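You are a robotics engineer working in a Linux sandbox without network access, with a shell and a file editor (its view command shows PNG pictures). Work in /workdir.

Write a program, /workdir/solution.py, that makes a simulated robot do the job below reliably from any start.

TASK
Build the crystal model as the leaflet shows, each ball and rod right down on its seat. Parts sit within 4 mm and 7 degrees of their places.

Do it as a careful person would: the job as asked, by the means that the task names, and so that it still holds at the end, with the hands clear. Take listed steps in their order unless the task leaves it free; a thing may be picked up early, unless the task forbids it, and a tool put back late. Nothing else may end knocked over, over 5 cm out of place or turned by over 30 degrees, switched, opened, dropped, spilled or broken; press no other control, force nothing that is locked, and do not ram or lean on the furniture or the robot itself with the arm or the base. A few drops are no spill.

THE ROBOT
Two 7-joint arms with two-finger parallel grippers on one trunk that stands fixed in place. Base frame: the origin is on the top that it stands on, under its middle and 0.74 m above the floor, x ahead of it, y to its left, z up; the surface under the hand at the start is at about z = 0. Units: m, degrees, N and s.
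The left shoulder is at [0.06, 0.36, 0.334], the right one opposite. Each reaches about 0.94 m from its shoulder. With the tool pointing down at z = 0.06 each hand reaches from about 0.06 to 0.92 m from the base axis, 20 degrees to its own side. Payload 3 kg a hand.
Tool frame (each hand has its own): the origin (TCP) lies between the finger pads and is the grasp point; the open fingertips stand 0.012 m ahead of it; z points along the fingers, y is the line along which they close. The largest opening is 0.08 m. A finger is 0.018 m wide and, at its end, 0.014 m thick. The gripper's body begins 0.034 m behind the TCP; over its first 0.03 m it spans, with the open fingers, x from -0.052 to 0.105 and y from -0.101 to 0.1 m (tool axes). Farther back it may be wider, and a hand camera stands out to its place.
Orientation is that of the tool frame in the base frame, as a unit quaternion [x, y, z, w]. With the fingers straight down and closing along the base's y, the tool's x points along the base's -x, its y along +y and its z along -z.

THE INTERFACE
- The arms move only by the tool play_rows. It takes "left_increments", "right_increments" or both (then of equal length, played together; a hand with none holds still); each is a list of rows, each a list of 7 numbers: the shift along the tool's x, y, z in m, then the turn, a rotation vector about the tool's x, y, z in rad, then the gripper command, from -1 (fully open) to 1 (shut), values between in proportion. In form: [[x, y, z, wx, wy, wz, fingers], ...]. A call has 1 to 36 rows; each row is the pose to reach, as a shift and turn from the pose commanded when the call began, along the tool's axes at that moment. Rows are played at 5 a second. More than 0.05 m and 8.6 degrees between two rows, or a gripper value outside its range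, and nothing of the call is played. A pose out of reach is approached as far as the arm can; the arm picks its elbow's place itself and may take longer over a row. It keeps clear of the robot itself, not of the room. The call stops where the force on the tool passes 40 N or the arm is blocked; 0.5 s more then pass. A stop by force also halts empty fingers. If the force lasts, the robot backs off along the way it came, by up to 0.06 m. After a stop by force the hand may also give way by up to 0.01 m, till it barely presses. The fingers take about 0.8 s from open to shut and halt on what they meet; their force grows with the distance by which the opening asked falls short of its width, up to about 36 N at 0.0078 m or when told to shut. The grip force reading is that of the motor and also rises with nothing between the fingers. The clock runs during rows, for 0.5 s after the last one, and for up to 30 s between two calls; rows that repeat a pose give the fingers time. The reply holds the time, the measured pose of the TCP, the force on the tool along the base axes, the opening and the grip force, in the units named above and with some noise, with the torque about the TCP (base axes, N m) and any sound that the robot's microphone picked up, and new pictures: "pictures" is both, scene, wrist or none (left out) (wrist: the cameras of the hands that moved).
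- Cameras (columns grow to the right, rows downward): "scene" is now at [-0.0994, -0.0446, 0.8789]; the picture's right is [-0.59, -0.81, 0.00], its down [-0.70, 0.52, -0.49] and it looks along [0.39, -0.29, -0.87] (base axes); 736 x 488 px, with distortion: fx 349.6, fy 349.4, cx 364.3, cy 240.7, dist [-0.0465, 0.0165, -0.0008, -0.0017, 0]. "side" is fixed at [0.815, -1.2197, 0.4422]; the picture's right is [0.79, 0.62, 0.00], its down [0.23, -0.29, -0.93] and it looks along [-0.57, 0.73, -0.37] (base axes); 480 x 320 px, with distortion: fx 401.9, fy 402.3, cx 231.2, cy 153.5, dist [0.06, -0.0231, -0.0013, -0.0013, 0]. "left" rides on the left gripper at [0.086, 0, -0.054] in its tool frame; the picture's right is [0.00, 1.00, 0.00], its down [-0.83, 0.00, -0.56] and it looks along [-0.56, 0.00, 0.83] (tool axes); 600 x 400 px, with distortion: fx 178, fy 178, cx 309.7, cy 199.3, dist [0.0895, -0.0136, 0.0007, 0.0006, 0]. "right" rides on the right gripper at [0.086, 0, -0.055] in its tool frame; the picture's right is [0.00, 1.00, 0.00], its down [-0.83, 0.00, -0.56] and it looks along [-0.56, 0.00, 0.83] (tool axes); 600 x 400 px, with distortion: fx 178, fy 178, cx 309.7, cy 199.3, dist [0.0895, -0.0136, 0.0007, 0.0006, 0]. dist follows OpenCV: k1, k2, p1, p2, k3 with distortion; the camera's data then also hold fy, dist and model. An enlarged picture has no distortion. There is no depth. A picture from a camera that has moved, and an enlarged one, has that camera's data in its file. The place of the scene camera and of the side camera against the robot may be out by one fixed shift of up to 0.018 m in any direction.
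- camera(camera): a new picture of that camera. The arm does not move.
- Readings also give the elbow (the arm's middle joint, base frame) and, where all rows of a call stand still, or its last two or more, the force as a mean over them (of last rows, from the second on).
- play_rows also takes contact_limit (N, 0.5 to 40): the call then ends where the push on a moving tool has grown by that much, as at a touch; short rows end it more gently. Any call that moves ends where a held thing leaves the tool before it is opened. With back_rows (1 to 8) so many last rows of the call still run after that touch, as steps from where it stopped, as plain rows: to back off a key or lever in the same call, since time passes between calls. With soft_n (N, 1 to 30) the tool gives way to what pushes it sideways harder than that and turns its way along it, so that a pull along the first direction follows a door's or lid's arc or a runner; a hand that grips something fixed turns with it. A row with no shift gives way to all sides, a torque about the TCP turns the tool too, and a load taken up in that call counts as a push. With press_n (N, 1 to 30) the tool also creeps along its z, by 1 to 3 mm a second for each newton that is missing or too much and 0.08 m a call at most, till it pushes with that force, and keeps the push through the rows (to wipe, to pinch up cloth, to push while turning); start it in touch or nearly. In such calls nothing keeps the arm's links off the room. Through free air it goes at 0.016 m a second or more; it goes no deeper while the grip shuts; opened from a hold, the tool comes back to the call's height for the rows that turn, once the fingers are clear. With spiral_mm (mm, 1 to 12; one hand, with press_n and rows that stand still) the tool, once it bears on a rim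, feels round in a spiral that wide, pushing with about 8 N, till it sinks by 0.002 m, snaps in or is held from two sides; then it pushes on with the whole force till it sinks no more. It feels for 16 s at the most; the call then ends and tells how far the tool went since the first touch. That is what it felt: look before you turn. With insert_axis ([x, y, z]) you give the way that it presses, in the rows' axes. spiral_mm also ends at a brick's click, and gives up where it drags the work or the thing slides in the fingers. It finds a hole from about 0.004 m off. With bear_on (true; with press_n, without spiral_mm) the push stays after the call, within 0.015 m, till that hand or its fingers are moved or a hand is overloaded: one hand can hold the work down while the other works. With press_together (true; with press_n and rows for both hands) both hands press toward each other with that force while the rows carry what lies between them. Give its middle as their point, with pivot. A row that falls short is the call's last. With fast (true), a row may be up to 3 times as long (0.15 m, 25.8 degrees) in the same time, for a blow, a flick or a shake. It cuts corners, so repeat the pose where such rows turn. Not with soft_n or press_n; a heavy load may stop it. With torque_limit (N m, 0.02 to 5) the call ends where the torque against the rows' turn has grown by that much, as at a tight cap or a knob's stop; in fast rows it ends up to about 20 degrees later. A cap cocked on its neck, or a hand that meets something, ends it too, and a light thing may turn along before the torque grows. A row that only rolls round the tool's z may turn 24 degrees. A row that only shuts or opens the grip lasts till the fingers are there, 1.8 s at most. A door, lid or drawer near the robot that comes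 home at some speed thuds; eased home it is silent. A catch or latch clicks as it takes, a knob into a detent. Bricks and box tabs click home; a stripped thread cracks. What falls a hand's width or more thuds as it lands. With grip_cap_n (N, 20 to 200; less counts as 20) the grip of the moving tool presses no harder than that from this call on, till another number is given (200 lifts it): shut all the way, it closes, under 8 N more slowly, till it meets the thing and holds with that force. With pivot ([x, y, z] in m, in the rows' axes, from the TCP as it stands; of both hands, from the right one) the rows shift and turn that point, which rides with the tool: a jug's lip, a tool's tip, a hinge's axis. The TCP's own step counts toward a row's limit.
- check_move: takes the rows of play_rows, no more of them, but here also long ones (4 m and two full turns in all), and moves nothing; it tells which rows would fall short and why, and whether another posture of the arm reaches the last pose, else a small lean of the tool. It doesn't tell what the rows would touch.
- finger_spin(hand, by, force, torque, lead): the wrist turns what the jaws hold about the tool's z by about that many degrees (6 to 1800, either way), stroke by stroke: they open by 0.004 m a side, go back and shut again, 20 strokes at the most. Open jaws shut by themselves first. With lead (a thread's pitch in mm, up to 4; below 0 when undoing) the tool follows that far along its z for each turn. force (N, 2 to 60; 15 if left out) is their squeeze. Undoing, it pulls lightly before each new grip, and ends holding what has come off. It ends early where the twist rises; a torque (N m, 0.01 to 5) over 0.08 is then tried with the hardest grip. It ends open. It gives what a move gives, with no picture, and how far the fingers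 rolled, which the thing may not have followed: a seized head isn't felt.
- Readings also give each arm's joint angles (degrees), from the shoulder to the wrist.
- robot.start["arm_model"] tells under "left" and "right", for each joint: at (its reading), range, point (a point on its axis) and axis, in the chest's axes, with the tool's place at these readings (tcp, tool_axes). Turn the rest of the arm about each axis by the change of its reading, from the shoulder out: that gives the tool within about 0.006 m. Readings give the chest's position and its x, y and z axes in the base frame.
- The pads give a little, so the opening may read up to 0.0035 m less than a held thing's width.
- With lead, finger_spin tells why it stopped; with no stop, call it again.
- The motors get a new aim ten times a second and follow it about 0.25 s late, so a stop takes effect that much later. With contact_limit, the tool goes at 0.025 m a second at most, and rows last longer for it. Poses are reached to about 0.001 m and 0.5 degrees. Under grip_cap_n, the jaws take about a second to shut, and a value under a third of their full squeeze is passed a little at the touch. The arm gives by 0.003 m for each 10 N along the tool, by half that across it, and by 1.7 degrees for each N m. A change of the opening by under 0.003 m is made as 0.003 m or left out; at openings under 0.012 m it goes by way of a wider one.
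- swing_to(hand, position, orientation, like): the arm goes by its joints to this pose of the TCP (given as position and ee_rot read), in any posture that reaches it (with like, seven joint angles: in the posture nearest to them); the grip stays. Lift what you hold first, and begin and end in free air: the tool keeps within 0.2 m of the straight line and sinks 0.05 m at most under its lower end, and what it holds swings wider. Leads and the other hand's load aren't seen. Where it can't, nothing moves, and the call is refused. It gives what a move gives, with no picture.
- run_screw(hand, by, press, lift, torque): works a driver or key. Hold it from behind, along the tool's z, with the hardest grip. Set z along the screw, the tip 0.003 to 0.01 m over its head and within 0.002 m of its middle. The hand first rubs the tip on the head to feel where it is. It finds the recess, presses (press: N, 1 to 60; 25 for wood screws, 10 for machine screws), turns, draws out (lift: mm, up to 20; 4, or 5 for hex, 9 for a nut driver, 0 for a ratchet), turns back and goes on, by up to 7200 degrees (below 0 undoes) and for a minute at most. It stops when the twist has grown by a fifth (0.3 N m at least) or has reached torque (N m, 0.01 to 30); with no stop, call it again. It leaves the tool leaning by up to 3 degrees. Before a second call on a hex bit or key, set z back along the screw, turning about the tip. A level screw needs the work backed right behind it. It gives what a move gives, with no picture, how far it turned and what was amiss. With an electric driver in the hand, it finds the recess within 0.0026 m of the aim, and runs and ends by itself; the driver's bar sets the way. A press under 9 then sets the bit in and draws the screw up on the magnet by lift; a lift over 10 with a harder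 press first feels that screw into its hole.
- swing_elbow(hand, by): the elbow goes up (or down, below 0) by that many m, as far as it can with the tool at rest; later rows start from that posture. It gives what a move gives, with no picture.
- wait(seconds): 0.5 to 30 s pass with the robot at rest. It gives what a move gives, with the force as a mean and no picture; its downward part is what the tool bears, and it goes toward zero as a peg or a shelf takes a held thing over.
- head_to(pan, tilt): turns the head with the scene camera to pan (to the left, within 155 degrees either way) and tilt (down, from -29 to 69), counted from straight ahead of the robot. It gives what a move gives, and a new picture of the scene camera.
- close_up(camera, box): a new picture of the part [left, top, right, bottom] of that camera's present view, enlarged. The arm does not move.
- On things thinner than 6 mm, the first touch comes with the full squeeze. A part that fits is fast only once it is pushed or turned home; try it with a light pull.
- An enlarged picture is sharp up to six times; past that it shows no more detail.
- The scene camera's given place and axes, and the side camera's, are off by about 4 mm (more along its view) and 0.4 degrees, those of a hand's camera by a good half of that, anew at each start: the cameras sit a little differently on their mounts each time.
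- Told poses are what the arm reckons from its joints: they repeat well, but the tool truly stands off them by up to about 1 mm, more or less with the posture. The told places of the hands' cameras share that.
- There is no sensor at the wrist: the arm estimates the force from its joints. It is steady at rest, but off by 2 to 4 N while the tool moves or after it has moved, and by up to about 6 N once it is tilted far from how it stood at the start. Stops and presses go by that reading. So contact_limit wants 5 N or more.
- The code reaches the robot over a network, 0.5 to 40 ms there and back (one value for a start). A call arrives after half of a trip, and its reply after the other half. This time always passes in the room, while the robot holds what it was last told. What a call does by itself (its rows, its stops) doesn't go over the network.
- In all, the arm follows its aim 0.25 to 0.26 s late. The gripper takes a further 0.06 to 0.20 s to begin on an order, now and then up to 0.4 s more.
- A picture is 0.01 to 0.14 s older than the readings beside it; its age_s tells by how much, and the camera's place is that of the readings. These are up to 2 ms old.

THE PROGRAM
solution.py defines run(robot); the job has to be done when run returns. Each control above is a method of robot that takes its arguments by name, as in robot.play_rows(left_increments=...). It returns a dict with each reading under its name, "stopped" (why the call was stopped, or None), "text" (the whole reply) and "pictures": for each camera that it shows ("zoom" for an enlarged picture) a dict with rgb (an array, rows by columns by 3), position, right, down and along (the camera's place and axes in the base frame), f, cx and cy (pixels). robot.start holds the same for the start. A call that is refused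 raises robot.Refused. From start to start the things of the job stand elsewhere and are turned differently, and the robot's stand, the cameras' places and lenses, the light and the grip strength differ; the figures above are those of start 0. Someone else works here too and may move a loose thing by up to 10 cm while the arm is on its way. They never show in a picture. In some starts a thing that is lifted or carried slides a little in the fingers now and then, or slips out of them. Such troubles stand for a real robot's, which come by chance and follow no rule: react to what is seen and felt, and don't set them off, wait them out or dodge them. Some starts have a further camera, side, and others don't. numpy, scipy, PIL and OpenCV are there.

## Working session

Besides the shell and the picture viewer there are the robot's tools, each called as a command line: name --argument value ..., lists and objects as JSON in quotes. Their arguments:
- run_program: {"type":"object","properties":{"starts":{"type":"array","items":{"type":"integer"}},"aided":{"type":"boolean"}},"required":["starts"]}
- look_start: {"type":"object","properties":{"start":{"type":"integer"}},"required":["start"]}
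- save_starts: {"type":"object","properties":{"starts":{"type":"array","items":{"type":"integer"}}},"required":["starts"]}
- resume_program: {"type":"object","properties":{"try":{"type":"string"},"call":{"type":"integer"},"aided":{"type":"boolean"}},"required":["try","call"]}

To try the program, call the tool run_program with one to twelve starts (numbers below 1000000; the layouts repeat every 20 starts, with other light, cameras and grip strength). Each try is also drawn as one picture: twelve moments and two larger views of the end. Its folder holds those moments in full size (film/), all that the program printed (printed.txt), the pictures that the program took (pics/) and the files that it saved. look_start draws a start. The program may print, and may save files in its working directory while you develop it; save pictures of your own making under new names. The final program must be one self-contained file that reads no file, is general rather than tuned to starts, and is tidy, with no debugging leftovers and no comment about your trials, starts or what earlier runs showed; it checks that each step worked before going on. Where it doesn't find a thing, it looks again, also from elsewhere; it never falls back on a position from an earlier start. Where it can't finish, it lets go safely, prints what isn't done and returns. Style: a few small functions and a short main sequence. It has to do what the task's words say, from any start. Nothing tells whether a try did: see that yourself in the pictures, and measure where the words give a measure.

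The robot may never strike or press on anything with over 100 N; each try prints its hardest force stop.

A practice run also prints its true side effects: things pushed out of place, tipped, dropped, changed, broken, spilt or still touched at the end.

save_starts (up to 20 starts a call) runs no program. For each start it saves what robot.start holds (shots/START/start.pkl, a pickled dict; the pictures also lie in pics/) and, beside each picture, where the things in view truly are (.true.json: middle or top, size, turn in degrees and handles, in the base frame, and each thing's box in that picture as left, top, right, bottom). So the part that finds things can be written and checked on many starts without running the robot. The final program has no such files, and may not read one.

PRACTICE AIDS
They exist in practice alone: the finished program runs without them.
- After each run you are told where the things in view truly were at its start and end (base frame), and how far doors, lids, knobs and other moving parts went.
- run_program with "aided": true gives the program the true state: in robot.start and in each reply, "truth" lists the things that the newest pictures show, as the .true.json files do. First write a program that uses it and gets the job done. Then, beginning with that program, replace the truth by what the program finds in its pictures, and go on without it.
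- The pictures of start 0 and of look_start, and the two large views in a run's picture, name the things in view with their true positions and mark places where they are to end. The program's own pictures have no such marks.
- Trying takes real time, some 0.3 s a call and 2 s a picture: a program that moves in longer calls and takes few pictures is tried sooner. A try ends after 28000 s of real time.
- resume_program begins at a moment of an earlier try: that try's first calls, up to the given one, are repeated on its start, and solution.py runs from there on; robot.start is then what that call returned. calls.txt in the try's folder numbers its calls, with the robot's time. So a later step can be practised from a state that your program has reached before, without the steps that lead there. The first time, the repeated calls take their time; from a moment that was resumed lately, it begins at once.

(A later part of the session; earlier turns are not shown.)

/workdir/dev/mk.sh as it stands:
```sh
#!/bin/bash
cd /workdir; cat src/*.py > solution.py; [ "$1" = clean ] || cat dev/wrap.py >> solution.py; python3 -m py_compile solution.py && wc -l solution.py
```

```bash
cd /workdir; cat src/b_vision.py src/c_find.py
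```

```text
# ---------------------------------------------------------------- pictures

# Weights of log red, green and blue that give more on a surface of that tone than beside it.
TINTS = {'green': (-0.5, 1, -0.5), 'red': (1, -1, 0), 'blue': (-0.5, -0.5, 1), 'wood': (1, -0.5, -0.5),
         'light': (1, 0, 0), 'dark': (-0.4, -0.4, -0.2), 'metal': (0, 0, 0)}
CHROMA = {'green': (-0.6, -0.42), 'red': (1.0, -0.08), 'blue': (-0.35, 0.53)}      # log red/green, log blue/green


class View:
    """An undistorted picture. mount corrects the camera's told place: a shift and a turn in its own axes."""

    def __init__(self, picture, mount, fingers=()):
        soft = cv2.GaussianBlur(picture['rgb'].astype('f4'), (0, 0), 0.8)
        self.root, self.log = np.sqrt(soft), np.log(soft + 4)
        self.size = np.array(soft.shape[1::-1])
        self.f, self.centre = picture['f'], np.array([picture['cx'], picture['cy']])
        self.told = np.array(picture['position']), np.array([picture[k] for k in ('right', 'down', 'along')]).T
        self.fingers = fingers
        self.remount(mount)

    def remount(self, mount):
        self.p = self.told[0] + self.told[1] @ mount[:3]
        self.R = self.told[1] @ Rot.from_rotvec(mount[3:]).as_matrix()

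    def project(self, points):
        q = (points - self.p) @ self.R
        depth = np.maximum(q[..., 2], 0.005)
        return self.centre + self.f * q[..., :2] / depth[..., None], depth

    def rays(self, uv):
        return unit(np.c_[(uv - self.centre) / self.f, np.ones(len(uv))]) @ self.R.T

    def shows(self, uv, margin=3):
        return np.all((uv >= margin) & (uv <= self.size - 1 - margin), axis=-1)

    def tint(self, tone):
        return self.log @ np.float32(TINTS[tone])

    def patches(self, colour):
        chroma = self.log[..., ::2] - self.log[..., 1:2] + [0, 0.08]
        a, b = np.array(CHROMA[colour]) / norm(np.array(CHROMA[colour])) ** 2
        return (chroma @ [a, b] - 0.6 * np.abs(chroma @ [-b, a]) > 0.48).astype('u1')

    def sample(self, image, uv):
        flat = uv.reshape(-1, 2).astype('f4')
        grid = np.resize(flat, (len(flat) // 1000 + 1, 1000, 2))
        values = cv2.remap(image, grid, None, cv2.INTER_LINEAR, borderMode=cv2.BORDER_REPLICATE)
        return values.reshape(-1, *image.shape[2:])[:len(flat)].reshape(uv.shape[:-1] + image.shape[2:])

    def hull(self, cloud):
        """The corners of a convex cloud's outline, in space and in the picture."""
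        uv = self.project(cloud)[0]
        corners = cv2.convexHull(uv.astype('f4'), returnPoints=False).ravel()
        return cloud[corners], uv[corners]

    def cover(self, things):
        """A test of which points of a thing show in the picture, with these things and the fingers in the way."""
        nearest, owner = np.full(self.size[::-1], 9.0, 'f4'), np.full(self.size[::-1], -2, 'f4')
        clouds = [(i, t.at(cloud)) for i, t in enumerate(things) for cloud, _ in t.shape.solids]
        clouds = [(self.project(c)[1].min(), i, c) for i, c in clouds + [(-2, cloud) for cloud in self.fingers]]
        for depth, i, cloud in sorted((c for c in clouds if c[0] > 0.01), key=lambda c: -c[0]):
            corners = np.round(self.hull(cloud)[1]).astype('i4')
            for image, value in ((nearest, float(depth)), (owner, i)):
                cv2.polylines(cv2.fillConvexPoly(image, corners, value), [corners], True, value, 4)
        slabs = [t for t in things if t.kind in ('base', 'rack')]

        def seen(thing, points):
            uv, depth = self.project(points)
            u, v = np.moveaxis(np.clip(np.round(uv), 0, self.size - 1).astype(int), -1, 0)
            own = owner[v, u] == (things.index(thing) if thing in things else -1)
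            clear = self.shows(uv) & (own | (nearest[v, u] > depth))
            for slab in slabs:
                eye, q, (x, y, top) = slab.local(self.p), slab.local(points), slab.shape.box[1]
                crossing = eye + (q - eye) * (eye[2] - top) / np.maximum(eye[2] - q[..., 2:], 1e-6)
                clear &= (q[..., 2] > top - 0.001) | np.any(np.abs(crossing[..., :2]) > (x, y), axis=-1)
            return clear

        return seen

    def contrast(self, uv, normal, span=1.2):
        """How plainly an edge across the normal shows at each point, from 0 to 1."""
        along = normal[..., ::-1] * [1, -1]
        across, beside = (norm(self.sample(self.root, uv + span * d) - self.sample(self.root, uv - span * d))
                          for d in (normal, along))
        plain = np.maximum(across - beside, 0)
        return plain / (plain + 0.6)

    def edges(self, uv, normal, reach, tints):
        """How far along its normal the likeliest edge lies from each point, and its strength."""
        t = np.arange(-np.ceil(reach) - 1, np.ceil(reach) + 1.1, 0.5)
        lines = uv[:, None] + t[:, None] * normal[:, None]
        along = (normal[:, ::-1] * [1, -1])[:, None]
        profile = sum(self.sample(self.root, lines + k * along) for k in (-1.5, 0, 1.5)) / 3
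        slope = profile[:, 2:] - profile[:, :-2]
        strength = norm(slope) * (np.sum(slope / (profile[:, 1:-1] + 1) * tints[:, None], axis=2) <= 0)
        before, here, after = strength[:, :-2], strength[:, 1:-1], strength[:, 2:]
        merit = (here >= before) * (here > after) * here / (here + 0.8) * np.exp(-(t[2:-2] / reach) ** 2)
        best = np.arange(len(uv)), merit.argmax(axis=1)
        bend = np.maximum(2 * here[best] - before[best] - after[best], 1e-6)
        offset = t[2:-2][best[1]] + np.clip(0.25 * (after[best] - before[best]) / bend, -0.25, 0.25)
        return offset, here[best] * (merit[best] > 0)


def within(polygon, uv, margin=0.0):
    sides = unit(np.roll(polygon, -1, axis=0) - polygon)[:, ::-1] * [1, -1]
    return np.max(uv @ sides.T - np.sum(sides * polygon, axis=1), axis=1) < margin


def outline(view, thing, seen):
    """Rows for the visible points of a thing's outline and marks: place in space, normal in the picture, tint."""
    solids = [(view.hull(thing.at(cloud)), tone) for cloud, tone in thing.shape.solids]
    marks = [(view.hull(thing.at(cloud)), tone) for cloud, tone, side in thing.shape.marks
             if side * unit(view.p - thing.at(cloud[0])) @ thing.axis > 0.3 or thing.shape.box is not None]
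    rows = [np.zeros((0, 8))]
    for i, ((points, corners), tone) in enumerate(solids + marks):
        depth = view.project(points)[1]
        if depth.max() < 0.02 or np.any(corners.min(axis=0) > view.size) or np.any(corners.max(axis=0) < 0):
            continue
        sides = np.roll(points, -1, axis=0) - points
        ends = np.r_[0, np.cumsum(norm(sides))]
        s = np.linspace(0, ends[-1], int(np.clip(ends[-1] * view.f / depth.mean() / 4, 16, 300)), endpoint=False)
        k = np.searchsorted(ends, s, 'right') - 1
        P = points[k] + (s - ends[k])[:, None] * unit(sides)[k]
        uv, keep = view.project(P)[0], seen(thing, P)
        for j, ((_, other), _) in enumerate(solids):
            if j != i and (i < len(solids) or thing.shape.box is not None):
                keep &= ~within(other, uv, 1.0)
        normal = unit(view.project(P + 0.001 * unit(sides)[k])[0] - uv)[:, ::-1] * [1, -1]
        rows.append(np.c_[P, normal, np.tile(TINTS[tone], (len(P), 1))][keep])
    return np.vstack(rows)


def edge_equations(view, things, seen, reach):
    """For each outline point: its edge's offset and the reach in pixels, a weight, and how motions shift it."""
    rows = np.vstack([outline(view, thing, seen) for thing in things])
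    if len(rows) < 8:
        return None
    P, normal, tints = rows[:, :3], rows[:, 3:5], rows[:, 5:]
    uv, depth = view.project(P)
    reach = max(1.5, reach * view.f / np.median(depth))
    offset, strength = view.edges(uv, normal, reach, tints)
    slant = np.sum((uv - view.centre) * normal, axis=1) / view.f
    push = (np.c_[normal, -slant] * (view.f / depth)[:, None]) @ view.R.T
    effect = np.c_[push, np.cross(P - things[0].p, push), -push @ view.R, -np.cross(P - view.p, push) @ view.R]
    return offset, np.full(len(P), reach), np.clip((strength - 0.12) / 0.3, 0, 1), effect


def fit(things, views, scene, shift, twist, reach=0.003, axes=np.eye(3), mount=None):
    """Move things, as one body, onto their edges in the views; return the share of their outline that lies on one.

    shift (m) and twist (degrees) tell how far they may be off along and about the axes. A given mount is refined too.
    """
    covers = [view.cover(scene) for view in views]
    spread = np.r_[np.ones(3) * shift, np.ones(3) * np.radians(twist),
                   np.repeat([0.0025, 0.004], 3) * (mount is not None)]
    scale = (np.kron(np.diag([1, 1, 0, 0]), axes) + np.diag(np.repeat([0, 1], 6))) * spread
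    total, share = np.zeros(12), 0.0
    for width in np.geomspace(reach, 0.0004, 7):
        found = [e for e in (edge_equations(v, things, seen, width) for v, seen in zip(views, covers)) if e]
        if not found:
            return 0.0
        offset, pixels, weight, effect = (np.concatenate(column) for column in zip(*found))
        effect, step = effect @ scale, np.zeros(12)
        for _ in range(6):
            miss = offset - effect @ step
            w = weight / (1 + (miss / (0.35 * pixels)) ** 2) ** 2 * min(3.0, 400 * len(found) / len(offset))
            step = np.linalg.solve(effect.T * w @ effect + np.eye(12), effect.T * w @ offset - total)
        total, motion = total + step, scale @ step
        pivot, R = things[0].p, Rot.from_rotvec(motion[3:6]).as_matrix()
        for thing in things:
            thing.p, thing.R = pivot + motion[:3] + R @ (thing.p - pivot), R @ thing.R
        if mount is not None:
            mount += motion[6:]
            for view in views:
                view.remount(mount)
        share = np.mean((weight > 0.3) & (np.abs(miss) < 0.6 * pixels))
    return share


# ---------------------------------------------------------------- finding things

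AREA = np.array([[0.02, -1.16], [0.66, 0.1]])       # the part of the table that is searched
CELL = 0.002


def ball_sights(view, colour):
    """The direction and angular radius of each round patch of that colour."""
    mask, sights = view.patches(colour), []
    for contour in cv2.findContours(mask, cv2.RETR_EXTERNAL, cv2.CHAIN_APPROX_NONE)[0]:
        area, rim = cv2.contourArea(contour), view.rays(contour[view.shows(contour, 1)].astype(float))
        if area < 50 or len(rim) < 20:
            continue
        filled = cv2.convexHull(contour) if colour == 'blue' else contour
        inside = cv2.distanceTransform(cv2.drawContours(0 * mask, [filled], 0, 1, -1), cv2.DIST_L2, 5)
        while inside.max() > max(4, 0.1 * np.sqrt(area)):
            _, size, _, peak = cv2.minMaxLoc(inside)
            cv2.circle(inside, peak, int(1.5 * size), 0, -1)
            way = view.rays(np.array([peak], float))[0]
            radius = np.percentile(angle(rim, way), 100 * min(0.7, 3 * size / len(rim)))
            for slack in (0.3, 0.2, 0.12, 0.08, 0.07, 0.07):
                near = np.abs(angle(rim, way) - radius) < slack * radius
                if near.sum() > 8:
                    plane = np.linalg.lstsq(rim[near], np.ones(near.sum()), rcond=None)[0]
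                    way, radius = unit(plane), np.degrees(np.arccos(min(1 - 1e-9, 1 / norm(plane))))
            sectors = np.unique(np.argmax(rim[near] @ spokes(way, 24).T, axis=1))
            if len(sectors) > 11 and all(angle(way, w) > 0.5 * r for w, r in sights):
                sights.append((way, 1.04 * radius + np.degrees(1 / view.f)))      # a ball's rim mirrors its surroundings
    return sights


def find_balls(views, kind):
    """Where balls of that kind's colour and size are, each seen in at least two views."""
    shape = SHAPES[kind]
    sights = [(v, way, shape.radius / np.sin(np.radians(radius)))
              for v in views for way, radius in ball_sights(v, shape.colour)]
    if not sights:
        return []
    eyes, ways, ranges = (np.array(column) for column in zip(*[(v.p, way, far) for v, way, far in sights]))
    guesses = []
    for i, j in itertools.combinations(range(len(sights)), 2):
        if norm(eyes[i] - eyes[j]) > 0.03 and angle(ways[i], ways[j]) > 6:
            s, t = np.linalg.lstsq(np.c_[ways[i], -ways[j]], eyes[j] - eyes[i], rcond=None)[0]
            p = (eyes[i] + s * ways[i] + eyes[j] + t * ways[j]) / 2
            misfit = np.hypot(norm(np.cross(p - eyes, ways)) / 0.004, (norm(p - eyes) / ranges - 1) / 0.11)
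            if max(misfit[i], misfit[j]) < 1 and 0.005 < p[2] < 0.215:
                guesses.append((np.maximum(1 - misfit ** 2, 0), p, [i, j]))
    found, free = [], np.ones(len(sights), bool)
    for votes, p, pair in sorted(guesses, key=lambda g: -g[0].sum()):
        if free[pair].all() and all(norm(p - t.p) > 1.5 * shape.radius for t in found):
            free &= votes == 0
            found.append(Thing(kind, p))
    return found


def shaft_contrast(views, scene, a, b):
    """How plainly both sides of a shaft show, for each pair of end points a and b."""
    points = a[:, None] + np.linspace(0.04, 0.96, 12)[:, None] * (b - a)[:, None]
    total, count = 0, 4
    for view in views:
        side = 0.005 * unit(np.cross((b - a)[:, None], points - view.p))
        left, right = view.project(points + side)[0], view.project(points - side)[0]
        seen = view.cover(scene)(None, points) & (norm(left[:, :1] - left[:, -1:]) > 2 * norm(left - right))
        plain = np.sqrt(view.contrast(left, unit(left - right)) * view.contrast(right, unit(left - right)))
        total, count = total + np.sum(seen * plain, axis=1), count + seen.sum(axis=1)
    return total / count


def aim_stem(thing, views, scene, ways):
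    """Turn a rod about its origin to the one of these ways that the views bear out best; return how well."""
    scene = [t for t in scene if t is not thing] + [Thing('red ball', thing.p)] * (thing.kind == 'stemmed ball')
    merit = np.mean([shaft_contrast(views, scene, thing.p + low * ways, thing.p + high * ways)
                     for low, high in thing.shape.stems], axis=0)
    thing.R = align(thing.axis, ways[merit.argmax()]) @ thing.R
    return merit.max()


def aim_bore(thing, views, scene, ways):
    """Turn a ball to the one of these ways in which the mouth of its bore shows best; return how well."""
    total, count, around = 0, 0.7, spokes(ways, 8)
    for view in views:
        cover = view.cover(scene)
        glow = view.log[..., 1 if thing.shape.colour == 'green' else 0] + 0.7 * view.tint(thing.shape.colour)
        facing = ways @ unit(view.p - thing.p)
        mouth = thing.p + 0.0158 * np.sign(facing)[:, None] * ways
        seen = np.clip((np.abs(facing) - 0.3) / 0.3, 0, 1) * cover(thing, mouth)
        inner, outer = (view.sample(glow, view.project(mouth[:, None] + r * around)[0]) for r in (0.0022, 0.0058))
        darker = np.clip(np.sort(outer - inner, axis=1)[:, :6], -0.5, 0.8).mean(axis=1)
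        total, count = total + seen * darker, count + seen
    merit = total / count
    thing.R = align(thing.axis, ways[merit.argmax()]) @ thing.R
    return merit.max()


def plan_edges(views, z, tone):
    """The edges of that tone as they lie in the level plane at height z: a map of capped gradients."""
    x, y = (np.arange(low, high, CELL) for low, high in AREA.T)
    grid = np.stack([*np.meshgrid(x, y), np.full((len(y), len(x)), z)], axis=-1)
    total, count = 0, 0.5
    for view in views:
        uv = view.project(grid)[0]
        plan = cv2.GaussianBlur(view.sample(view.tint(tone), uv), (0, 0), 0.8)
        slope = np.dstack(np.gradient(plan)[::-1])
        seen = view.shows(uv, 6)[..., None]
        total, count = total + seen * slope / (norm(slope)[..., None] + 0.03), count + seen
    return (total / count).astype('f4')


def square_guesses(edges, rectangles, count=3):
    """The best places and turns for nested rectangles (half length, half width, 1 if the tone lies inside else -1)."""
    half = int(max(np.hypot(x, y) for x, y, _ in rectangles) / CELL) + 2
    padded = cv2.copyMakeBorder(edges, half, half, half, half, cv2.BORDER_CONSTANT)
    best, yaws = np.zeros(edges.shape[:2]), np.zeros(edges.shape[:2])
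    for yaw in np.arange(0, 90 if rectangles[0][0] == rectangles[0][1] else 180, 2.0):
        template, R = np.zeros((2 * half + 1, 2 * half + 1, 2), 'f4'), turn('z', yaw)[:2, :2]
        for x, y, sign in rectangles:
            corners = np.array([(-x, -y), (x, -y), (x, y), (-x, y)]) @ R.T / CELL + half
            for a, b in zip(corners, np.roll(corners, -1, axis=0)):
                u, v = np.round(np.linspace(a, b, 200)).astype(int).T
                template[v, u] = sign * unit(b - a)[::-1] * [-1, 1]
        merit = cv2.matchTemplate(padded, template, cv2.TM_CCORR) / np.sum(template ** 2)
        best, yaws = np.maximum(best, merit), np.where(merit > best, yaw, yaws)
    for _ in range(count):
        _, _, _, (u, v) = cv2.minMaxLoc(best)
        yield AREA[0] + CELL * np.array([u, v]), yaws[v, u]
        cv2.circle(best, (u, v), 4, 0, -1)


def find_square(views, kind, scene, levels=(0.0,)):
    """Find the base, the rack, the tray or the frame with its origin near one of these levels; or None."""
    if kind == 'frame':
        rectangles, top, tone = [(0.074, 0.074, 1), (0.066, 0.066, -1)], 0.002, 'dark'
        slack = (0.004, 0.004, 0.0003), (0.05, 0.05, 2)
    else:
        rim, tone, _ = SHAPES[kind].marks[0]
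        rectangles, top, slack = [(*rim[2, :2], 1)], rim[2, 2], ((0.004, 0.004, 0.0007), (0, 0, 2))
    guesses = [Thing(kind, np.r_[xy, z], turn('z', (yaw + 90) % 180 - 90))
               for z in levels for xy, yaw in square_guesses(plan_edges(views, z + top, tone), rectangles)]
    shares = [fit([guess], views, scene, *slack, reach=0.005) for guess in guesses]
    return guesses[np.argmax(shares)] if max(shares) > 0.4 else None
```

```bash
cd /workdir; cat src/d_arm.py src/e_plan.py
```

```text
# ---------------------------------------------------------------- the arm

SHOULDER = np.array([0.06, -0.36, 0.0])
DOWN = turn('y', 180)
WRIST = 0.207                   # from the TCP back to the wrist


class Trouble(Exception):
    """A step did not go as planned."""


def tool(yaw, tilt=0.0):
    """The fingers point down, then lean by tilt with the camera's side up."""
    return turn('z', yaw) @ DOWN @ turn('y', tilt)


def radius(p):
    return norm((p - SHOULDER)[..., :2])


def posture(p, R):
    """A pose as its distance and bearing from the arm's column, its yaw against that bearing, and its lean."""
    upright, bearing = R @ DOWN.T, heading(p - SHOULDER)
    yaw = heading(align(upright[:, 2], UP) @ upright[:, 0])
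    lean = Rot.from_matrix(turn('z', -yaw) @ upright).as_rotvec()
    return np.r_[radius(p), bearing, (yaw - bearing + 135) % 360 - 135, lean]


def sweep(start, goal, z):
    """Poses at height z from above one pose to above another, round the column and within the wrist's travel."""
    a, b = posture(*start), posture(*goal)
    least = min([0.29] + [radius(p - WRIST * R[:, 2]) for p, R in (start, goal)])
    count = int(max(norm(goal[0] - start[0]) / 0.03, abs(b[1] + b[2] - a[1] - a[2]) / 12, norm(b[3:] - a[3:]) / 0.2))
    poses = []
    for r, bearing, yaw, *lean in np.linspace(a, b, count + 2):
        R, out = turn('z', bearing + yaw) @ Rot.from_rotvec(lean).as_matrix() @ DOWN, turn('z', bearing)[:, 0]
        p = SHOULDER + r * out + z * UP
        poses.append((p + out * max(0.0, least - radius(p - WRIST * R[:, 2])), R))
    return poses


class Arm:
    """The right arm with its camera, and what it holds (in the tool's axes)."""

    def __init__(self, robot):
        self.robot, self.state = robot, robot.start
        self.opening, self.load, self.mount = 0.08, None, np.zeros(6)
        self.lens = robot.start['pictures'].get('right') or robot.camera(camera='right')['pictures']['right']
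        eye = np.array(self.lens['position']), np.array([self.lens[k] for k in ('right', 'down', 'along')]).T
        self.eye = Thing('camera', *eye).seen_from(*self.pose)

    @property
    def pose(self):
        return np.array(self.state['right_position']), Rot.from_quat(self.state['right_ee_rot']).as_matrix()

    @property
    def gap(self):
        return self.state['right_finger_gap']

    def held(self):
        return [self.load.moved(*self.pose)] if self.load else []

    def rows(self, poses):
        p0, R0 = self.pose
        fingers = float(np.clip(1 - self.opening / 0.04, -1, 1))
        return [[*((p - p0) @ R0).tolist(), *Rot.from_matrix(R0.T @ R).as_rotvec().tolist(), fingers] for p, R in poses]

    def play(self, poses, **limits):
        """One call; returns why it was stopped, if it was."""
        self.state = self.robot.play_rows(right_increments=self.rows(poses), **limits)
        if self.load and self.gap < 0.5 * self.load.shape.width:
            kind, self.load = self.load.kind, None
            raise Trouble(f'the {kind} slipped out of the fingers')
        return self.state['stopped']

    def follow(self, poses, step=0.04, **limits):
        """Go through the poses, by at most step a row, and come to rest; returns why it was stopped, if it was."""
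        steps = []
        for (p0, R0), (p1, R1) in zip([self.pose] + poses, poses):
            spin = Rot.from_matrix(R0.T @ R1).as_rotvec()
            n = int(max(norm(p1 - p0) / step, np.degrees(norm(spin)) / 7)) + 1
            steps += [(p0 + (p1 - p0) * k / n, R0 @ Rot.from_rotvec(spin * k / n).as_matrix()) for k in range(1, n + 1)]
        steps.append(steps[-1])
        while steps:
            turned = np.array([norm(row[3:6]) for row in self.rows(steps[:36])])
            count = int(np.argmax(np.r_[turned > 2.8, True]))
            if self.play(steps[:count], **limits):
                return self.state['stopped']
            if norm(self.pose[0] - steps[count - 1][0]) > 0.008:
                return 'out of reach'
            steps = steps[count:]
        return None

    def move(self, poses, step=0.04, **limits):
        stopped = self.follow(poses, step, **limits)
        if stopped:
            raise Trouble(f'a move was stopped: {stopped}')

    def reaches(self, poses):
        """Whether the arm can go through these poses from where it is."""
        keys = [poses[i] for i in np.unique(np.linspace(0, len(poses) - 1, 36).round().astype(int))]
        try:
            return 'every row is in reach' in self.robot.check_move(right_increments=self.rows(keys))['text']
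        except self.robot.Refused:
            return False

    def grip(self, opening):
        self.opening = opening
        self.play([self.pose] * 2)

    def picture(self, box):
        p, R = self.pose
        fingers = [p + block(*corners) @ R.T for corners in hand_boxes(self.gap)[:5]]
        reply = self.robot.close_up(camera='right', box=[int(edge) for edge in box])
        return View(reply['pictures']['zoom'], self.mount, fingers)

    def look(self, points, margin=6):
        """An enlarged picture of the part of the camera's view that holds these points."""
        q = self.eye.moved(*self.pose).local(points)
        xy = np.clip(q[:, :2] / np.maximum(q[:, 2:], 0.01), -1.5, 1.5)
        squared, k = np.sum(xy ** 2, axis=1, keepdims=True), self.lens.get('dist', (0, 0))
        uv = self.lens['f'] * xy * (1 + k[0] * squared + k[1] * squared ** 2) + [self.lens['cx'], self.lens['cy']]
        size = np.array(self.lens['rgb'].shape[1::-1])
        low, high = np.clip(uv.min(axis=0) - margin, 0, size), np.clip(uv.max(axis=0) + margin, 0, size)
        half = size * np.clip(np.max((high - low) / size), 1 / 6, 1) / 2
        middle = np.clip((low + high) / 2, half, size - half)
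        return self.picture([*(middle - half), *(middle + half)])

    def viewpoint(self, target, yaw, tilt, distance):
        """The pose from which the camera has the target a little above the middle of its picture."""
        R = tool(yaw, tilt)
        return target - R @ (self.eye.p + distance * self.eye.R @ unit(np.array([0, -0.4, 1]))), R


# ---------------------------------------------------------------- choosing grips and ways

ROOM = 0.004                    # the least clearance at a grip or a seat
TILTS = (-65, -54, -44, -34, -26, -15, 0, 10, 18, 26, 34, 42, 48, 58, 70)
OPENING = {'green ball': 0.05, 'red ball': 0.048, 'stemmed ball': 0.048, 'centre rod': 0.024, 'corner rod': 0.024,
           'frame': 0.02}


def box_distance(points, box):
    return norm(np.maximum(np.maximum(box[0] - points, points - box[1]), 0))


def clearance(poses, gap, things, load=None):
    """For each pose, the room that the gripper and its load have among the things; flat tops count 2 mm more."""
    P, R = (np.array(column, 'f4') for column in zip(*poses))
    spheres = np.vstack([t.beads() for t in things] + [[0, 0, -1, 0]]).astype('f4')
    spheres = spheres[box_distance(spheres[:, :3], (P.min(axis=0), P.max(axis=0))) < 0.33]
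    local, boxes = (spheres[:, :3] - P[:, None]) @ R, hand_boxes(gap).astype('f4')
    room = [np.min(box_distance(local, box) - spheres[:, 3], axis=1, initial=1) for box in boxes]
    own = np.vstack([np.c_[block(*box), np.full(8, -0.002)] for box in boxes])
    if load:
        own = np.vstack([own, load.beads()])
        room += [np.min(norm(local - b[:3]) - spheres[:, 3], axis=1, initial=1) - b[3] for b in load.beads()[::2]]
    points = P[:, None] + own[:, :3] @ R.transpose(0, 2, 1)
    heights = [points[..., 2]] + [box_distance(t.local(points), t.shape.box) for t in things if t.shape.box is not None]
    return np.min(room + [np.min(height - own[:, 3], axis=1) for height in heights], axis=0)


def strain(p, R):
    """How awkward a pose is for the arm: 0 for an easy one, infinite beyond its travel."""
    wrist, yaw = radius(p - WRIST * R[:, 2]), posture(p, R)[2]
    if wrist < 0.262 or not -98 < yaw < 178:
        return np.inf
    return (max(0, 0.3 - wrist) / 0.03) ** 2 + (max(0, wrist - 0.68) / 0.05) ** 2 + (abs(yaw - 40) / 150) ** 4


def rated(poses, gap, things):
    """The poses that the hand can be lowered into, each after its cost; the cheapest first."""
    costs = np.array([strain(*pose) for pose in poses])
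    poses, costs = [pose for pose, cost in zip(poses, costs) if cost < np.inf], costs[costs < np.inf]
    if not poses:
        return []
    room = np.min([clearance([(p + lift * UP, R) for p, R in poses], gap, things) for lift in (0, 0.02, 0.05)], axis=0)
    costs = costs + 3 * (np.maximum(0.014 - room, 0) / 0.01) ** 2
    return [(costs[i], poses[i]) for i in np.argsort(costs) if room[i] >= ROOM]


def grips(part):
    """Poses in which the fingers can hold a part; they keep off its bore or lie flat on its shaft or bar."""
    if part.kind == 'frame':
        turns = [part.R @ turn('z', yaw) for yaw in (0, 90, 180, 270)]
        return [(part.p + R @ [0, side * 0.07, lift], R @ tool(0, tilt))
                for R in turns for side in (1, -1) for lift in (0.003, 0.0105) for tilt in (0, 15, 28)]
    lying = angle(part.axis, UP) > 10
    yaws = heading(part.axis) * lying + np.arange(0, 360, 180 if lying and part.shape.hold else 15)
    tilts = [tilt for tilt in TILTS if -30 < tilt < 50 or part.p[2] > 0.05]
    turns = [R for R in (tool(yaw, tilt) for yaw in yaws for tilt in tilts) if abs(R[:, 1] @ part.axis) < 0.4]
    ends = (1, -1) if lying and part.shape.hold else (1,)
    depths = (0.003, 0.008) if part.p[2] < 0.05 else (0.003,)
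    return [(part.at([0, 0, end * part.shape.hold]) - depth * R[:, 2], R)
            for R in turns for end in ends for depth in depths]


def in_hand(part, p, R):
    """The ways in which a part gripped in this pose may be taken, in the tool's axes: either end can be its top."""
    load = part.seen_from(p, R)
    flipped = Thing(load.kind, load.p, load.R @ turn('x', 180))
    if part.kind == 'stemmed ball':
        return [load]
    if part.shape.hold:
        return [load if load.p @ load.axis < 0 else flipped]
    return [t for t in (load, flipped) if t.axis[2] < 0.2]


def seat_pose(load, goal, R):
    """The pose of the hand, turned as little as can be from R, that has its load at the goal."""
    R = align(R @ load.axis, goal.axis) @ R
    if load.kind == 'frame':
        R = turn('z', (heading(goal.R[:, 0]) - heading(R @ load.R[:, 0]) + 45) % 90 - 45) @ R
    return goal.p - R @ load.p, R


def placings(load, goal, things):
    """The poses that put a load at its goal, each after its cost; the cheapest first."""
    lean = align(DOWN @ load.axis, UP) @ DOWN
    poses = [seat_pose(load, goal, turn('z', yaw) @ lean) for yaw in range(0, 360, 90 if load.kind == 'frame' else 15)]
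    tilt = angle(load.axis, -UP)
    sight = angle(load.axis, np.array([0.84, 0, -0.54]))       # how far from its axis the camera sees the load
    cost = (tilt / 60) ** 2 + 0.3 * (load.axis[0] < -0.1) + 3 * abs(load.axis[1])
    if load.shape.stems:
        cost += np.clip((38 - sight) / 8, 0, 2) ** 2
    return [(cost + c, pose) for c, pose in rated(poses, OPENING[load.kind], things)]


def transfers(parts, goal, things):
    """Plans (cost, part, grip, load, placing) to bring one of the parts to the goal; the cheapest first."""
    plans, known = [], {}
    for part in parts:
        others, tried = [t for t in things if t is not part], {}
        order = sum(30 * norm(part.p - t.p) for t in others if t.kind == 'frame' and 'stemmed' not in part.kind
                    and 'ball' in part.kind and t.p[2] < 0.1)       # balls beside the frame go first, to make room
        for cost, grip in rated(grips(part), OPENING[part.kind], others):
            for load in in_hand(part, *grip):
                key = tuple(np.round(np.r_[load.p / 0.003, load.axis / 0.08]))
                tried[key] = tried.get(key, 0) + 1
                if tried[key] > 3 or len(tried) > 40:
                    continue
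                if key not in known:
                    known[key] = placings(load, goal, others)[:4]
                shallow = 0.5 * (load.at([0, 0, load.shape.hold])[2] > 0.006)
                plans += [(cost + c + shallow + abs(posture(*grip)[2] - posture(*pose)[2]) / 400 + order,
                           part, grip, load, pose) for c, pose in known[key]]
    return sorted(plans, key=lambda plan: plan[0])


def route(start, goal, gap, things, load=None):
    """Poses that lead straight up from the start and across to above the goal, as low as leaves room."""
    lowest = max(start[0][2], goal[0][2])
    for z in np.arange(lowest, 0.42, 0.015) if lowest < 0.42 else [lowest]:
        across = sweep(start, goal, z)
        if clearance(across, gap, things, load).min() > 0.024:
            break
    return across[:1] + across
```

```bash
cd /workdir; cat src/f_job.py; cat dev/wrap.py
```

```text
# ---------------------------------------------------------------- the bench

WAYS = directions(3)


@dataclass
class Bench:
    """What is known of the table: the plates, the loose parts and the parts on their seats."""
    arm: Arm
    plates: dict = field(default_factory=dict)
    loose: list = field(default_factory=list)
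    built: dict = field(default_factory=dict)

    @property
    def things(self):
        return [*self.plates.values(), *self.built.values(), *self.loose]

    @property
    def model(self):
        return [self.plates['base'], *self.built.values()]

    def goal(self, seat):
        return Thing(seat.kind, self.plates['base'].at(seat.spot), self.plates['base'].R)

    def route(self, start, goal):
        return route(start, goal, max(self.arm.opening, self.arm.gap), self.things, self.arm.load)

    def travel(self, goal):
        """Go to above the goal."""
        self.arm.move(self.route(self.arm.pose, goal), 0.03 if self.arm.load else 0.045)


def overview(bench):
    """Pictures of the whole work area from above."""
    arm, views = bench.arm, []
    spots = [(0.31, -0.95), (0.37, -0.75), (0.31, -0.55), (0.37, -0.35), (0.31, -0.13)]
    for x, y in spots if arm.pose[0][1] < -0.55 else spots[::-1]:
        R = tool(0, 19)
        bench.travel((np.array([x, y, 0.45]) - R @ arm.eye.p, R))
        views += [arm.picture((170, 0, 430, 173)), arm.picture((170, 75, 430, 248))]
    return views


def calibrate(bench, views):
    """Find how the camera sits on the hand, from views of the base from several sides."""
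    arm, base = bench.arm, find_square(views, 'base', [])
    if not base:
        raise Trouble('the base was not found')
    close = []
    for yaw, tilt in ((45, 30), (-30, 42), (-95, 30), (130, 15)):
        p, R = arm.viewpoint(base.p, yaw, tilt, 0.4)
        way = bench.route(arm.pose, (p, R)) + [(p, R)] * 2
        if arm.reaches(way):
            arm.move(way)
            close.append(arm.look(base.at(base.shape.marks[0][0]), 10))
    for reach in (0.006, 0.002):
        fit([base], close + views, [base], (0.005, 0.005, 0.001), (0, 0, 2), reach, mount=arm.mount)


def identify(ball, views, scene):
    """Tell what part a coloured ball belongs to and how that lies; None if it is no part."""
    if ball.kind != 'centre rod' and aim_bore(ball, views, scene, WAYS[WAYS[:, 2] >= 0]) < 0.15:
        if ball.kind == 'red ball':
            ball.kind = 'stemmed ball'
    if ball.shape.stems:
        tips = ball.p[2] - ball.shape.foot * WAYS[:, 2]
        resting = (tips > -0.004) & (tips < 0.05) & (WAYS[:, 2] > -0.3)
        upright = WAYS[:, 2] == 1
        standing = ball.p[2] > ball.shape.foot - 0.004
        aim_stem(ball, views, scene, WAYS[upright if standing else resting])
    elif angle(ball.axis, UP) < 12:
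        ball.R = np.eye(3)
    share = fit([ball], views, scene, 0.003, 0 if ball.axis[2] > 0.999 else 4)
    return ball if share > 0.3 else None


def find_rods(bench, views, scene):
    """The corner rods that stand in the rack."""
    rack = bench.plates['rack']
    rods = [Thing('corner rod', rack.at((*at, RACK_TOP + 0.0495))) for at in RACK_HOLES]
    rods = [rod for rod in rods if all(norm((rod.p - t.p)[:2]) > 0.01 for t in scene if t.shape.stems)]
    return [rod for rod in rods if fit([rod], views, scene, (0.001, 0.001, 0.0005), 0, 0.002) > 0.45]


def leaflet_wall(tray):
    """The leaflet leans back behind the tray; this slab stands in front of wherever it may be."""
    R, foot = turn('y', 68), np.array([tray.at(tray.shape.marks[0][0])[:, 0].min() - 0.015, -0.75, 0])
    return Thing('leaflet', foot - R @ [0.14, 0, 0.1], R)


def take_stock(bench, views):
    """Work out from these views where everything is."""
    balls = [ball for kind in ('green ball', 'red ball', 'centre rod') for ball in find_balls(views, kind)]
    plates = {kind: find_square(views, kind, balls) for kind in ('base', 'rack', 'tray')}
    for kind, plate in plates.items():
        if not plate:
            raise Trouble(f'the {kind} was not found')
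    if 'base' in bench.plates:
        quarters = np.round((heading(bench.plates['base'].R[:, 0]) - heading(plates['base'].R[:, 0])) / 90)
        plates['base'].R = plates['base'].R @ turn('z', 90 * quarters)
    bench.plates = dict(plates, leaflet=leaflet_wall(plates['tray']))
    bench.built = {seat: bench.goal(seat) for seat in bench.built}
    balls = [b for b in balls if all(norm(b.p - t.p) > 0.02 for t in bench.built.values() if t.shape.radius)]
    scene = [*plates.values(), *bench.built.values(), *balls]
    bench.loose = [ball for ball in balls if identify(ball, views, scene)]
    bench.loose += find_rods(bench, views, scene)
    if not any(t.kind == 'frame' for t in bench.model + bench.arm.held()):
        bench.loose += filter(None, [find_square(views, 'frame', scene, [RAIL_TOP + 0.004])])


def survey(bench):
    views = overview(bench)
    if not bench.arm.mount.any():
        calibrate(bench, views)
    take_stock(bench, views)


# ---------------------------------------------------------------- taking and seating a part

def extent(thing, margin=0.008):
    spheres = thing.beads()
    return block(np.min(spheres[:, :3] - spheres[:, 3:], axis=0) - margin,
                 np.max(spheres[:, :3] + spheres[:, 3:], axis=0) + margin)


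def close_ups(arm, thing):
    """Enlarged pictures of a part: of its ball, its ends or its eyes."""
    if thing.kind == 'frame':
        spots = [((*at, 0), 0.035) for at in CORNERS]
    else:
        low, high = thing.shape.beads[:, 2].min(), thing.shape.beads[:, 2].max()
        spots = [((0, 0, z), 0.02) for z in ((low + 0.012, min(high, thing.shape.hold)) if high > low else (0,))]
    return [arm.look(thing.at(spot) + r * np.vstack([np.eye(3), -np.eye(3)])) for spot, r in spots]


def spot_part(bench, part):
    """Look again where a loose part lies."""
    before, level = part.copy(), part.axis[2] > 0.999 and part.kind != 'frame'
    share = fit([part], close_ups(bench.arm, part), bench.things, (0.002, 0.002, 0.0007), 0 if level else 2)
    if share < 0.35 or norm(part.p - before.p) > 0.007:
        raise Trouble(f'the {part.kind} is not where it was')


def spot_load(bench):
    """Look how the part lies in the fingers."""
    arm = bench.arm
    part, = arm.held()
    views, scene = close_ups(arm, part), bench.things + [part]
    share = fit([part], views, scene, (0.002, 0.0007, 0.002), (1.5, 3, 1.5), axes=arm.pose[1])
    if share < 0.3:
        raise Trouble(f'the {part.kind} was not made out in the fingers')
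    arm.load = part.seen_from(*arm.pose)


def spot_model(bench, seat):
    """Look again where the model stands, most closely at the seat."""
    arm, goal = bench.arm, bench.goal(seat)
    socket = goal.p - (goal.shape.foot - seat.depth) * UP
    views = [arm.look(extent(bench.plates['base'])), arm.look(socket + block([-0.03] * 3, [0.03, 0.03, 0.01]))]
    before = bench.plates['base'].copy()
    share = fit(bench.model, views, bench.things + arm.held(), (0.002, 0.002, 0.0007), (0, 0, 0.7))
    if share < 0.4 or norm(bench.plates['base'].p - before.p) > 0.006:
        raise Trouble('the base is not where it was')


def raised(pose, height):
    return pose[0] + height * UP, pose[1]


def take(bench, seat):
    """Pick up a part for that seat."""
    arm = bench.arm
    plans = transfers([t for t in bench.loose if t.kind == seat.kind], bench.goal(seat), bench.things)
    for _, part, grip, load, placing in plans[:40]:
        above = raised(grip, max(extent(part, 0.035)[:, 2].max() - grip[0][2], 0.05))
        carry = route(above, raised(placing, seat.depth + 0.04), 0.04, [t for t in bench.things if t is not part], load)
        if arm.reaches(bench.route(arm.pose, above) + [grip] * 3 + carry + [placing] * 3):
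            break
    else:
        raise Trouble(f'no {seat.kind} can be brought to its seat')
    arm.opening = OPENING[part.kind]
    bench.travel(above)
    arm.move([above])
    hand = Thing('hand', *grip).seen_from(part.p, part.R)
    spot_part(bench, part)
    hand = hand.moved(part.p, part.R)
    arm.move([raised((hand.p, hand.R), 0.025)], 0.02)
    arm.move([(hand.p, hand.R)], 0.005, contact_limit=10)
    arm.grip(0)
    if abs(arm.gap + 0.0015 - part.shape.width) > 0.003:
        raise Trouble(f'the fingers missed the {part.kind}')
    bench.loose.remove(part)
    arm.load = min(in_hand(part, *arm.pose), key=lambda t: angle(t.axis, load.axis))
    arm.load.p[1] *= part.kind == 'frame'
    arm.move([raised(arm.pose, 0.012), raised(arm.pose, 0.04)], 0.012)


def press_home(bench, seat, pose):
    """Lower the load onto its seat; returns how far short of it the load has stopped."""
    arm = bench.arm
    for limit in (12, 25):
        arm.follow([raised(pose, seat.depth), raised(pose, -0.002)] if limit == 12 else [raised(pose, -0.002)], 0.004,
                   contact_limit=limit)
        short = arm.held()[0].p[2] - bench.goal(seat).p[2]
        if short < 0.0015 or short > seat.depth - 0.001:
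            break
    return short


def put(bench, seat):
    """Bring the load to its seat, let it go and see that it sits there."""
    arm = bench.arm
    options = placings(arm.load, bench.goal(seat), bench.things)
    for _, pose in sorted(options, key=lambda o: o[0] + abs(posture(*o[1])[2] - posture(*arm.pose)[2]) / 400)[:12]:
        if arm.reaches(bench.route(arm.pose, raised(pose, seat.depth + 0.04)) + [pose] * 3):
            break
    else:
        raise Trouble(f'the {seat.kind} cannot be brought to its seat as it is held')
    bench.travel(raised(pose, seat.depth + 0.04))
    for attempt in range(3):
        for height in (0.012, 0.003):
            spot_load(bench)
            spot_model(bench, seat)
            pose = seat_pose(arm.load, bench.goal(seat), pose[1])
            arm.move([raised(pose, seat.depth + height + 0.005), raised(pose, seat.depth + height)], 0.015)
        if press_home(bench, seat, pose) < 0.0015:
            break
        arm.move([raised(arm.pose, 0.005), raised(pose, seat.depth + 0.02)], 0.01)
    else:
        raise Trouble(f'the {seat.kind} did not go onto its seat')
    arm.load = None
    arm.grip(OPENING[seat.kind])
    bench.built[seat] = part = bench.goal(seat)
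    arm.move([raised(arm.pose, 0.01), raised(arm.pose, 0.06)], 0.015)
    share = fit([part], close_ups(arm, part), bench.things, (0.0005, 0.0005, 0.002), 1)
    if share < 0.35 or norm(part.p - bench.goal(seat).p) > 0.003:
        raise Trouble(f'the {seat.kind} does not sit on its seat')
    bench.built[seat] = bench.goal(seat)


def back_off(bench):
    arm = bench.arm
    if not arm.load:
        arm.grip(max(arm.gap + 0.008, 0.024))
    arm.follow([raised(arm.pose, 0.06)], 0.015)


def park_left_arm(robot):
    p, R = np.array(robot.start['left_position']), Rot.from_quat(robot.start['left_ee_rot']).as_matrix()
    way = (np.array([0.45, 0.3, 0.35]) - p) @ R
    n = int(norm(way) / 0.04) + 1
    robot.play_rows(left_increments=[[*(way * k / n).tolist(), 0, 0, 0, -1] for k in range(1, n + 1)])


def run(robot):
    park_left_arm(robot)
    bench = Bench(Arm(robot))
    survey(bench)
    troubles = 0
    for step in LEAFLET:
        while troubles < 6 and (empty := [seat for seat in step if seat not in bench.built]):
            seat = min(empty, key=lambda seat: radius(bench.goal(seat).p))
            try:
                if not bench.arm.load:
                    take(bench, seat)
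                put(bench, seat)
            except Trouble as trouble:
                print(trouble)
                troubles += 1
                back_off(bench)
                survey(bench)
    bench.arm.follow([raised(bench.arm.pose, 0.08)])


# ================= development wrapper =================
import pickle as _pk, time as _tm, sys as _sys, os as _os, traceback as _tb
_LOGF=open('log.txt','w'); _REC=[]; _S={'n':0,'t':0,'truth':[],'fit':0}
def _log(*a):
    print(f"[{_S['n']:4d} {_S['t']:6.1f}]",*a,file=_LOGF); _LOGF.flush()
def _mm(v): return '('+' '.join(f'{x*1e3:.1f}' for x in v)+')'
class _Robot:
    def __init__(s,r): s._r=r; s.start=r.start; s.Refused=r.Refused
    def __getattr__(s,name):
        f=getattr(s._r,name)
        def g(**k):
            _S['n']+=1
            try: r=f(**k)
            except s._r.Refused as e:
                _log('REFUSED',name,e); raise
            if 'clock' in r: _S['t']=r['clock']
            if r.get('truth'): _S['truth']=r['truth']
            extra=[l for l in r['text'].split('\n') if l and not l.startswith(('left_','right_','chest','head','clock'))]
            if name=='play_rows' and 'right_increments' in k:
                _log('  play',len(k['right_increments']),{a:b for a,b in k.items() if a!='right_increments'} or '',_mm(r['right_position']),'F',r['right_force'],'gap',r['right_finger_gap'],r['stopped'] or '',extra or '')
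            elif name=='check_move' and 'every row is in reach' not in r['text']: _log('  check',r['text'][:260].replace('\n',' '))
            elif name=='close_up': r['pictures']['zoom']['call']=_S['n']
            return r
        return g
_V0=View.__init__
def _vinit(s,picture,mount,fingers=()):
    _V0(s,picture,mount,fingers); s.meta={k:v for k,v in picture.items() if k!='rgb'}; s.mount=mount
View.__init__=_vinit
def _pack(t): return (t.kind,t.p.copy(),t.R.copy())
def _truth(t):
    key={'base':'base','frame':'frame','stemmed ball':'stemmed'}.get(t.kind,t.kind); c=t.at([0,0,{'base':.018,'stemmed ball':-.04125}.get(t.kind,0)])
    T=[x for x in _S['truth'] if key in x['name'] and (t.kind!='red ball' or 'stemmed' not in x['name']) and norm(np.array(x['centre'])-c)<.025]
    return f"true-est {_mm(np.array(T[0]['centre'])-c)} tilt {T[0]['tilt']}" if T else ''
_fit0=fit
def fit(things,views,scene,shift,twist,reach=0.003,axes=np.eye(3),mount=None):
    who=_sys._getframe(1).f_code.co_name; b=things[0].copy()
    rec=dict(who=who,n=_S['n'],things=[scene.index(t) if t in scene else _pack(t) for t in things],scene=[_pack(t) for t in scene],views=[(v.meta,v.fingers,v.mount.copy()) for v in views],args=(shift,twist,reach,axes))
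    s=_fit0(things,views,scene,shift,twist,reach,axes,mount); t=things[0]
    rec['after']=[_pack(x) for x in things]; rec['share']=s
    if who not in ('find_square','<listcomp>','find_rods','identify','find_lying'):
        _REC.append(rec); _log(f'#{len(_REC)-1}',who,t.kind,f'share {s:.2f} d',_mm((t.p-b.p)@axes),'rot',np.round(np.degrees(Rot.from_matrix(t.R@b.R.T).as_rotvec())@axes,1),f'tilt {angle(t.axis,UP):.1f}',_truth(t))
    return s
def _wrap(name,after=None):
    f=globals()[name]
    def g(*a,**k):
        t=_tm.process_time()
        try: r=f(*a,**k)
        except Trouble as e:
            _log('TROUBLE in',name,':',e); raise
        if after: after(a,r,_tm.process_time()-t)
        return r
    globals()[name]=g
def _stock(a,r,t):
    b=a[0]; _REC.append(dict(who='stock',n=_S['n'],views=[(v.meta,v.fingers,v.mount.copy()) for v in a[1]],scene=[_pack(x) for x in b.things],things=[],after=[]))
    _log(f'#{len(_REC)-1} STOCK cpu {t:.1f} mount',_mm(b.arm.mount),{k:sum(x.kind==k for x in b.loose) for k in OPENING},'built',len(b.built),[(x.kind,_mm(x.p),round(angle(x.axis,UP))) for x in b.loose if angle(x.axis,UP)>2])
_wrap('take_stock',_stock)
_wrap('take',lambda a,r,t:_log(f'TOOK {a[1].kind} cpu {t:.1f} posture',np.round(posture(*a[0].arm.pose),2),'load',_mm(a[0].arm.load.p)))
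_wrap('put',lambda a,r,t:_log(f'PUT {a[1].kind} {len(a[0].built)} cpu {t:.1f} posture',np.round(posture(*a[0].arm.pose),2)))
_wrap('press_home',lambda a,r,t:_log(f'  short {r*1e3:.1f}'))
_run0=run
def run(robot):
    np.set_printoptions(suppress=True,linewidth=200)
    try: _run0(_Robot(robot))
    except Exception:
        _log(_tb.format_exc()); raise
    finally: _pk.dump(_REC,open('rec.pkl','wb'))
```

```bash
cd /workdir; dev/mk.sh; cat dev/vis.py; cat tmp/t8.py
```

```text
1140 solution.py
import sys,pickle,glob,time,numpy as np,cv2,json
np.set_printoptions(precision=4,suppress=True,linewidth=170)
src=''.join(open(f).read() for f in sorted(glob.glob('/workdir/src/*.py')))
open('/workdir/tmp/sol.py','w').write(src)
sys.path.insert(0,'/workdir/tmp')
from sol import *
def load(d): return {n:(p,s) for n,p,s in pickle.load(open(d+'/log.pkl','rb'))}
def mkview(p,s,mount=np.zeros(6)):
    R=Rot.from_quat(s['right_ee_rot']).as_matrix(); P=np.array(s['right_position'])
    v=View(p,mount,[P+block(*b)@R.T for b in hand_boxes(s['right_finger_gap'])[:5]]); v.rgb=p['rgb']; return v
def draw(v,things,scene=None,sc=2,gain=1,color=(255,0,255),im=None):
    if im is None: im=cv2.resize(np.clip((v.root**2)[...,::-1]*gain,0,255).astype('u1'),None,fx=sc,fy=sc,interpolation=cv2.INTER_CUBIC)
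    seen=v.cover(things if scene is None else scene)
    for t in things:
        for q in v.project(outline(v,t,seen)[:,:3])[0]: cv2.circle(im,tuple(np.round(((q+.5)*sc-.5)*16).astype(int)),12,color,-1,cv2.LINE_AA,4)
    return im
def mont(ims,cols,out='/workdir/tmp/a.png',w=None):
    H,W=ims[0].shape[:2]
    if w: H=int(H*w/W); W=w
    ims=[cv2.resize(i,(W,H),interpolation=cv2.INTER_AREA) for i in ims]
    while len(ims)%cols: ims.append(ims[0]*0)
    cv2.imwrite(out,np.vstack([np.hstack(ims[r:r+cols]) for r in range(0,len(ims),cols)]))
def truth(k,name=None):
    T=pickle.load(open(f'/workdir/sv/{k}/log.pkl','rb'))[0][2]['truth']
    return [t for t in T if name is None or name in t['name']]
import sys; sys.path.insert(0,'dev')
from vis import *
MS=pickle.load(open('tmp/ms.pkl','rb'))
class A:
    def held(s): return []
for k in map(int,sys.argv[1:]):
    L=load(f'sv/{k}'); m=MS[k]
    views=[mkview(*L[n],m) for n in ('s0','s1','s2','o0','o1','w1')]
    b=Bench(A()); t=time.time(); take_stock(b,views)
    print(k,len(b.loose),[(x.kind,x.p,round(angle(x.axis,UP))) for x in b.loose if angle(x.axis,UP)>2],f'{time.time()-t:.1f}')
    for step in LEAFLET:
        for seat in sorted(step,key=lambda s:radius(b.goal(s).p)):
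            t=time.time(); P=transfers([x for x in b.loose if x.kind==seat.kind],b.goal(seat),b.things)
            if not P: print('   NONE',seat); b.built[seat]=b.goal(seat); continue
            c,part,g,ld,pl=P[0]; b.loose.remove(part)
            cl=clearance([g],OPENING[seat.kind],b.things)[0],clearance([pl],OPENING[seat.kind],b.things)[0]
            c-=sum(30*norm(part.p-x.p) for x in b.loose if x.kind=='frame')*(seat.kind in('green ball','red ball'))
            if c>3.5 or seat.kind=='frame' or '-v' in sys.argv or len(sys.argv)==2: print(f'   {seat.kind:13s} c={c:.1f} n={len(P)} pick',posture(*g)[:3].round(2),f'{angle(g[1][:,2],-UP)*np.sign(g[1][2,0]):.0f} put',posture(*pl)[:3].round(2),f'{angle(pl[1][:,2],-UP)*np.sign(pl[1][2,0]):.0f}',np.round(np.array(cl)*1e3),f'{time.time()-t:.1f}s')
            b.built[seat]=b.goal(seat)
```

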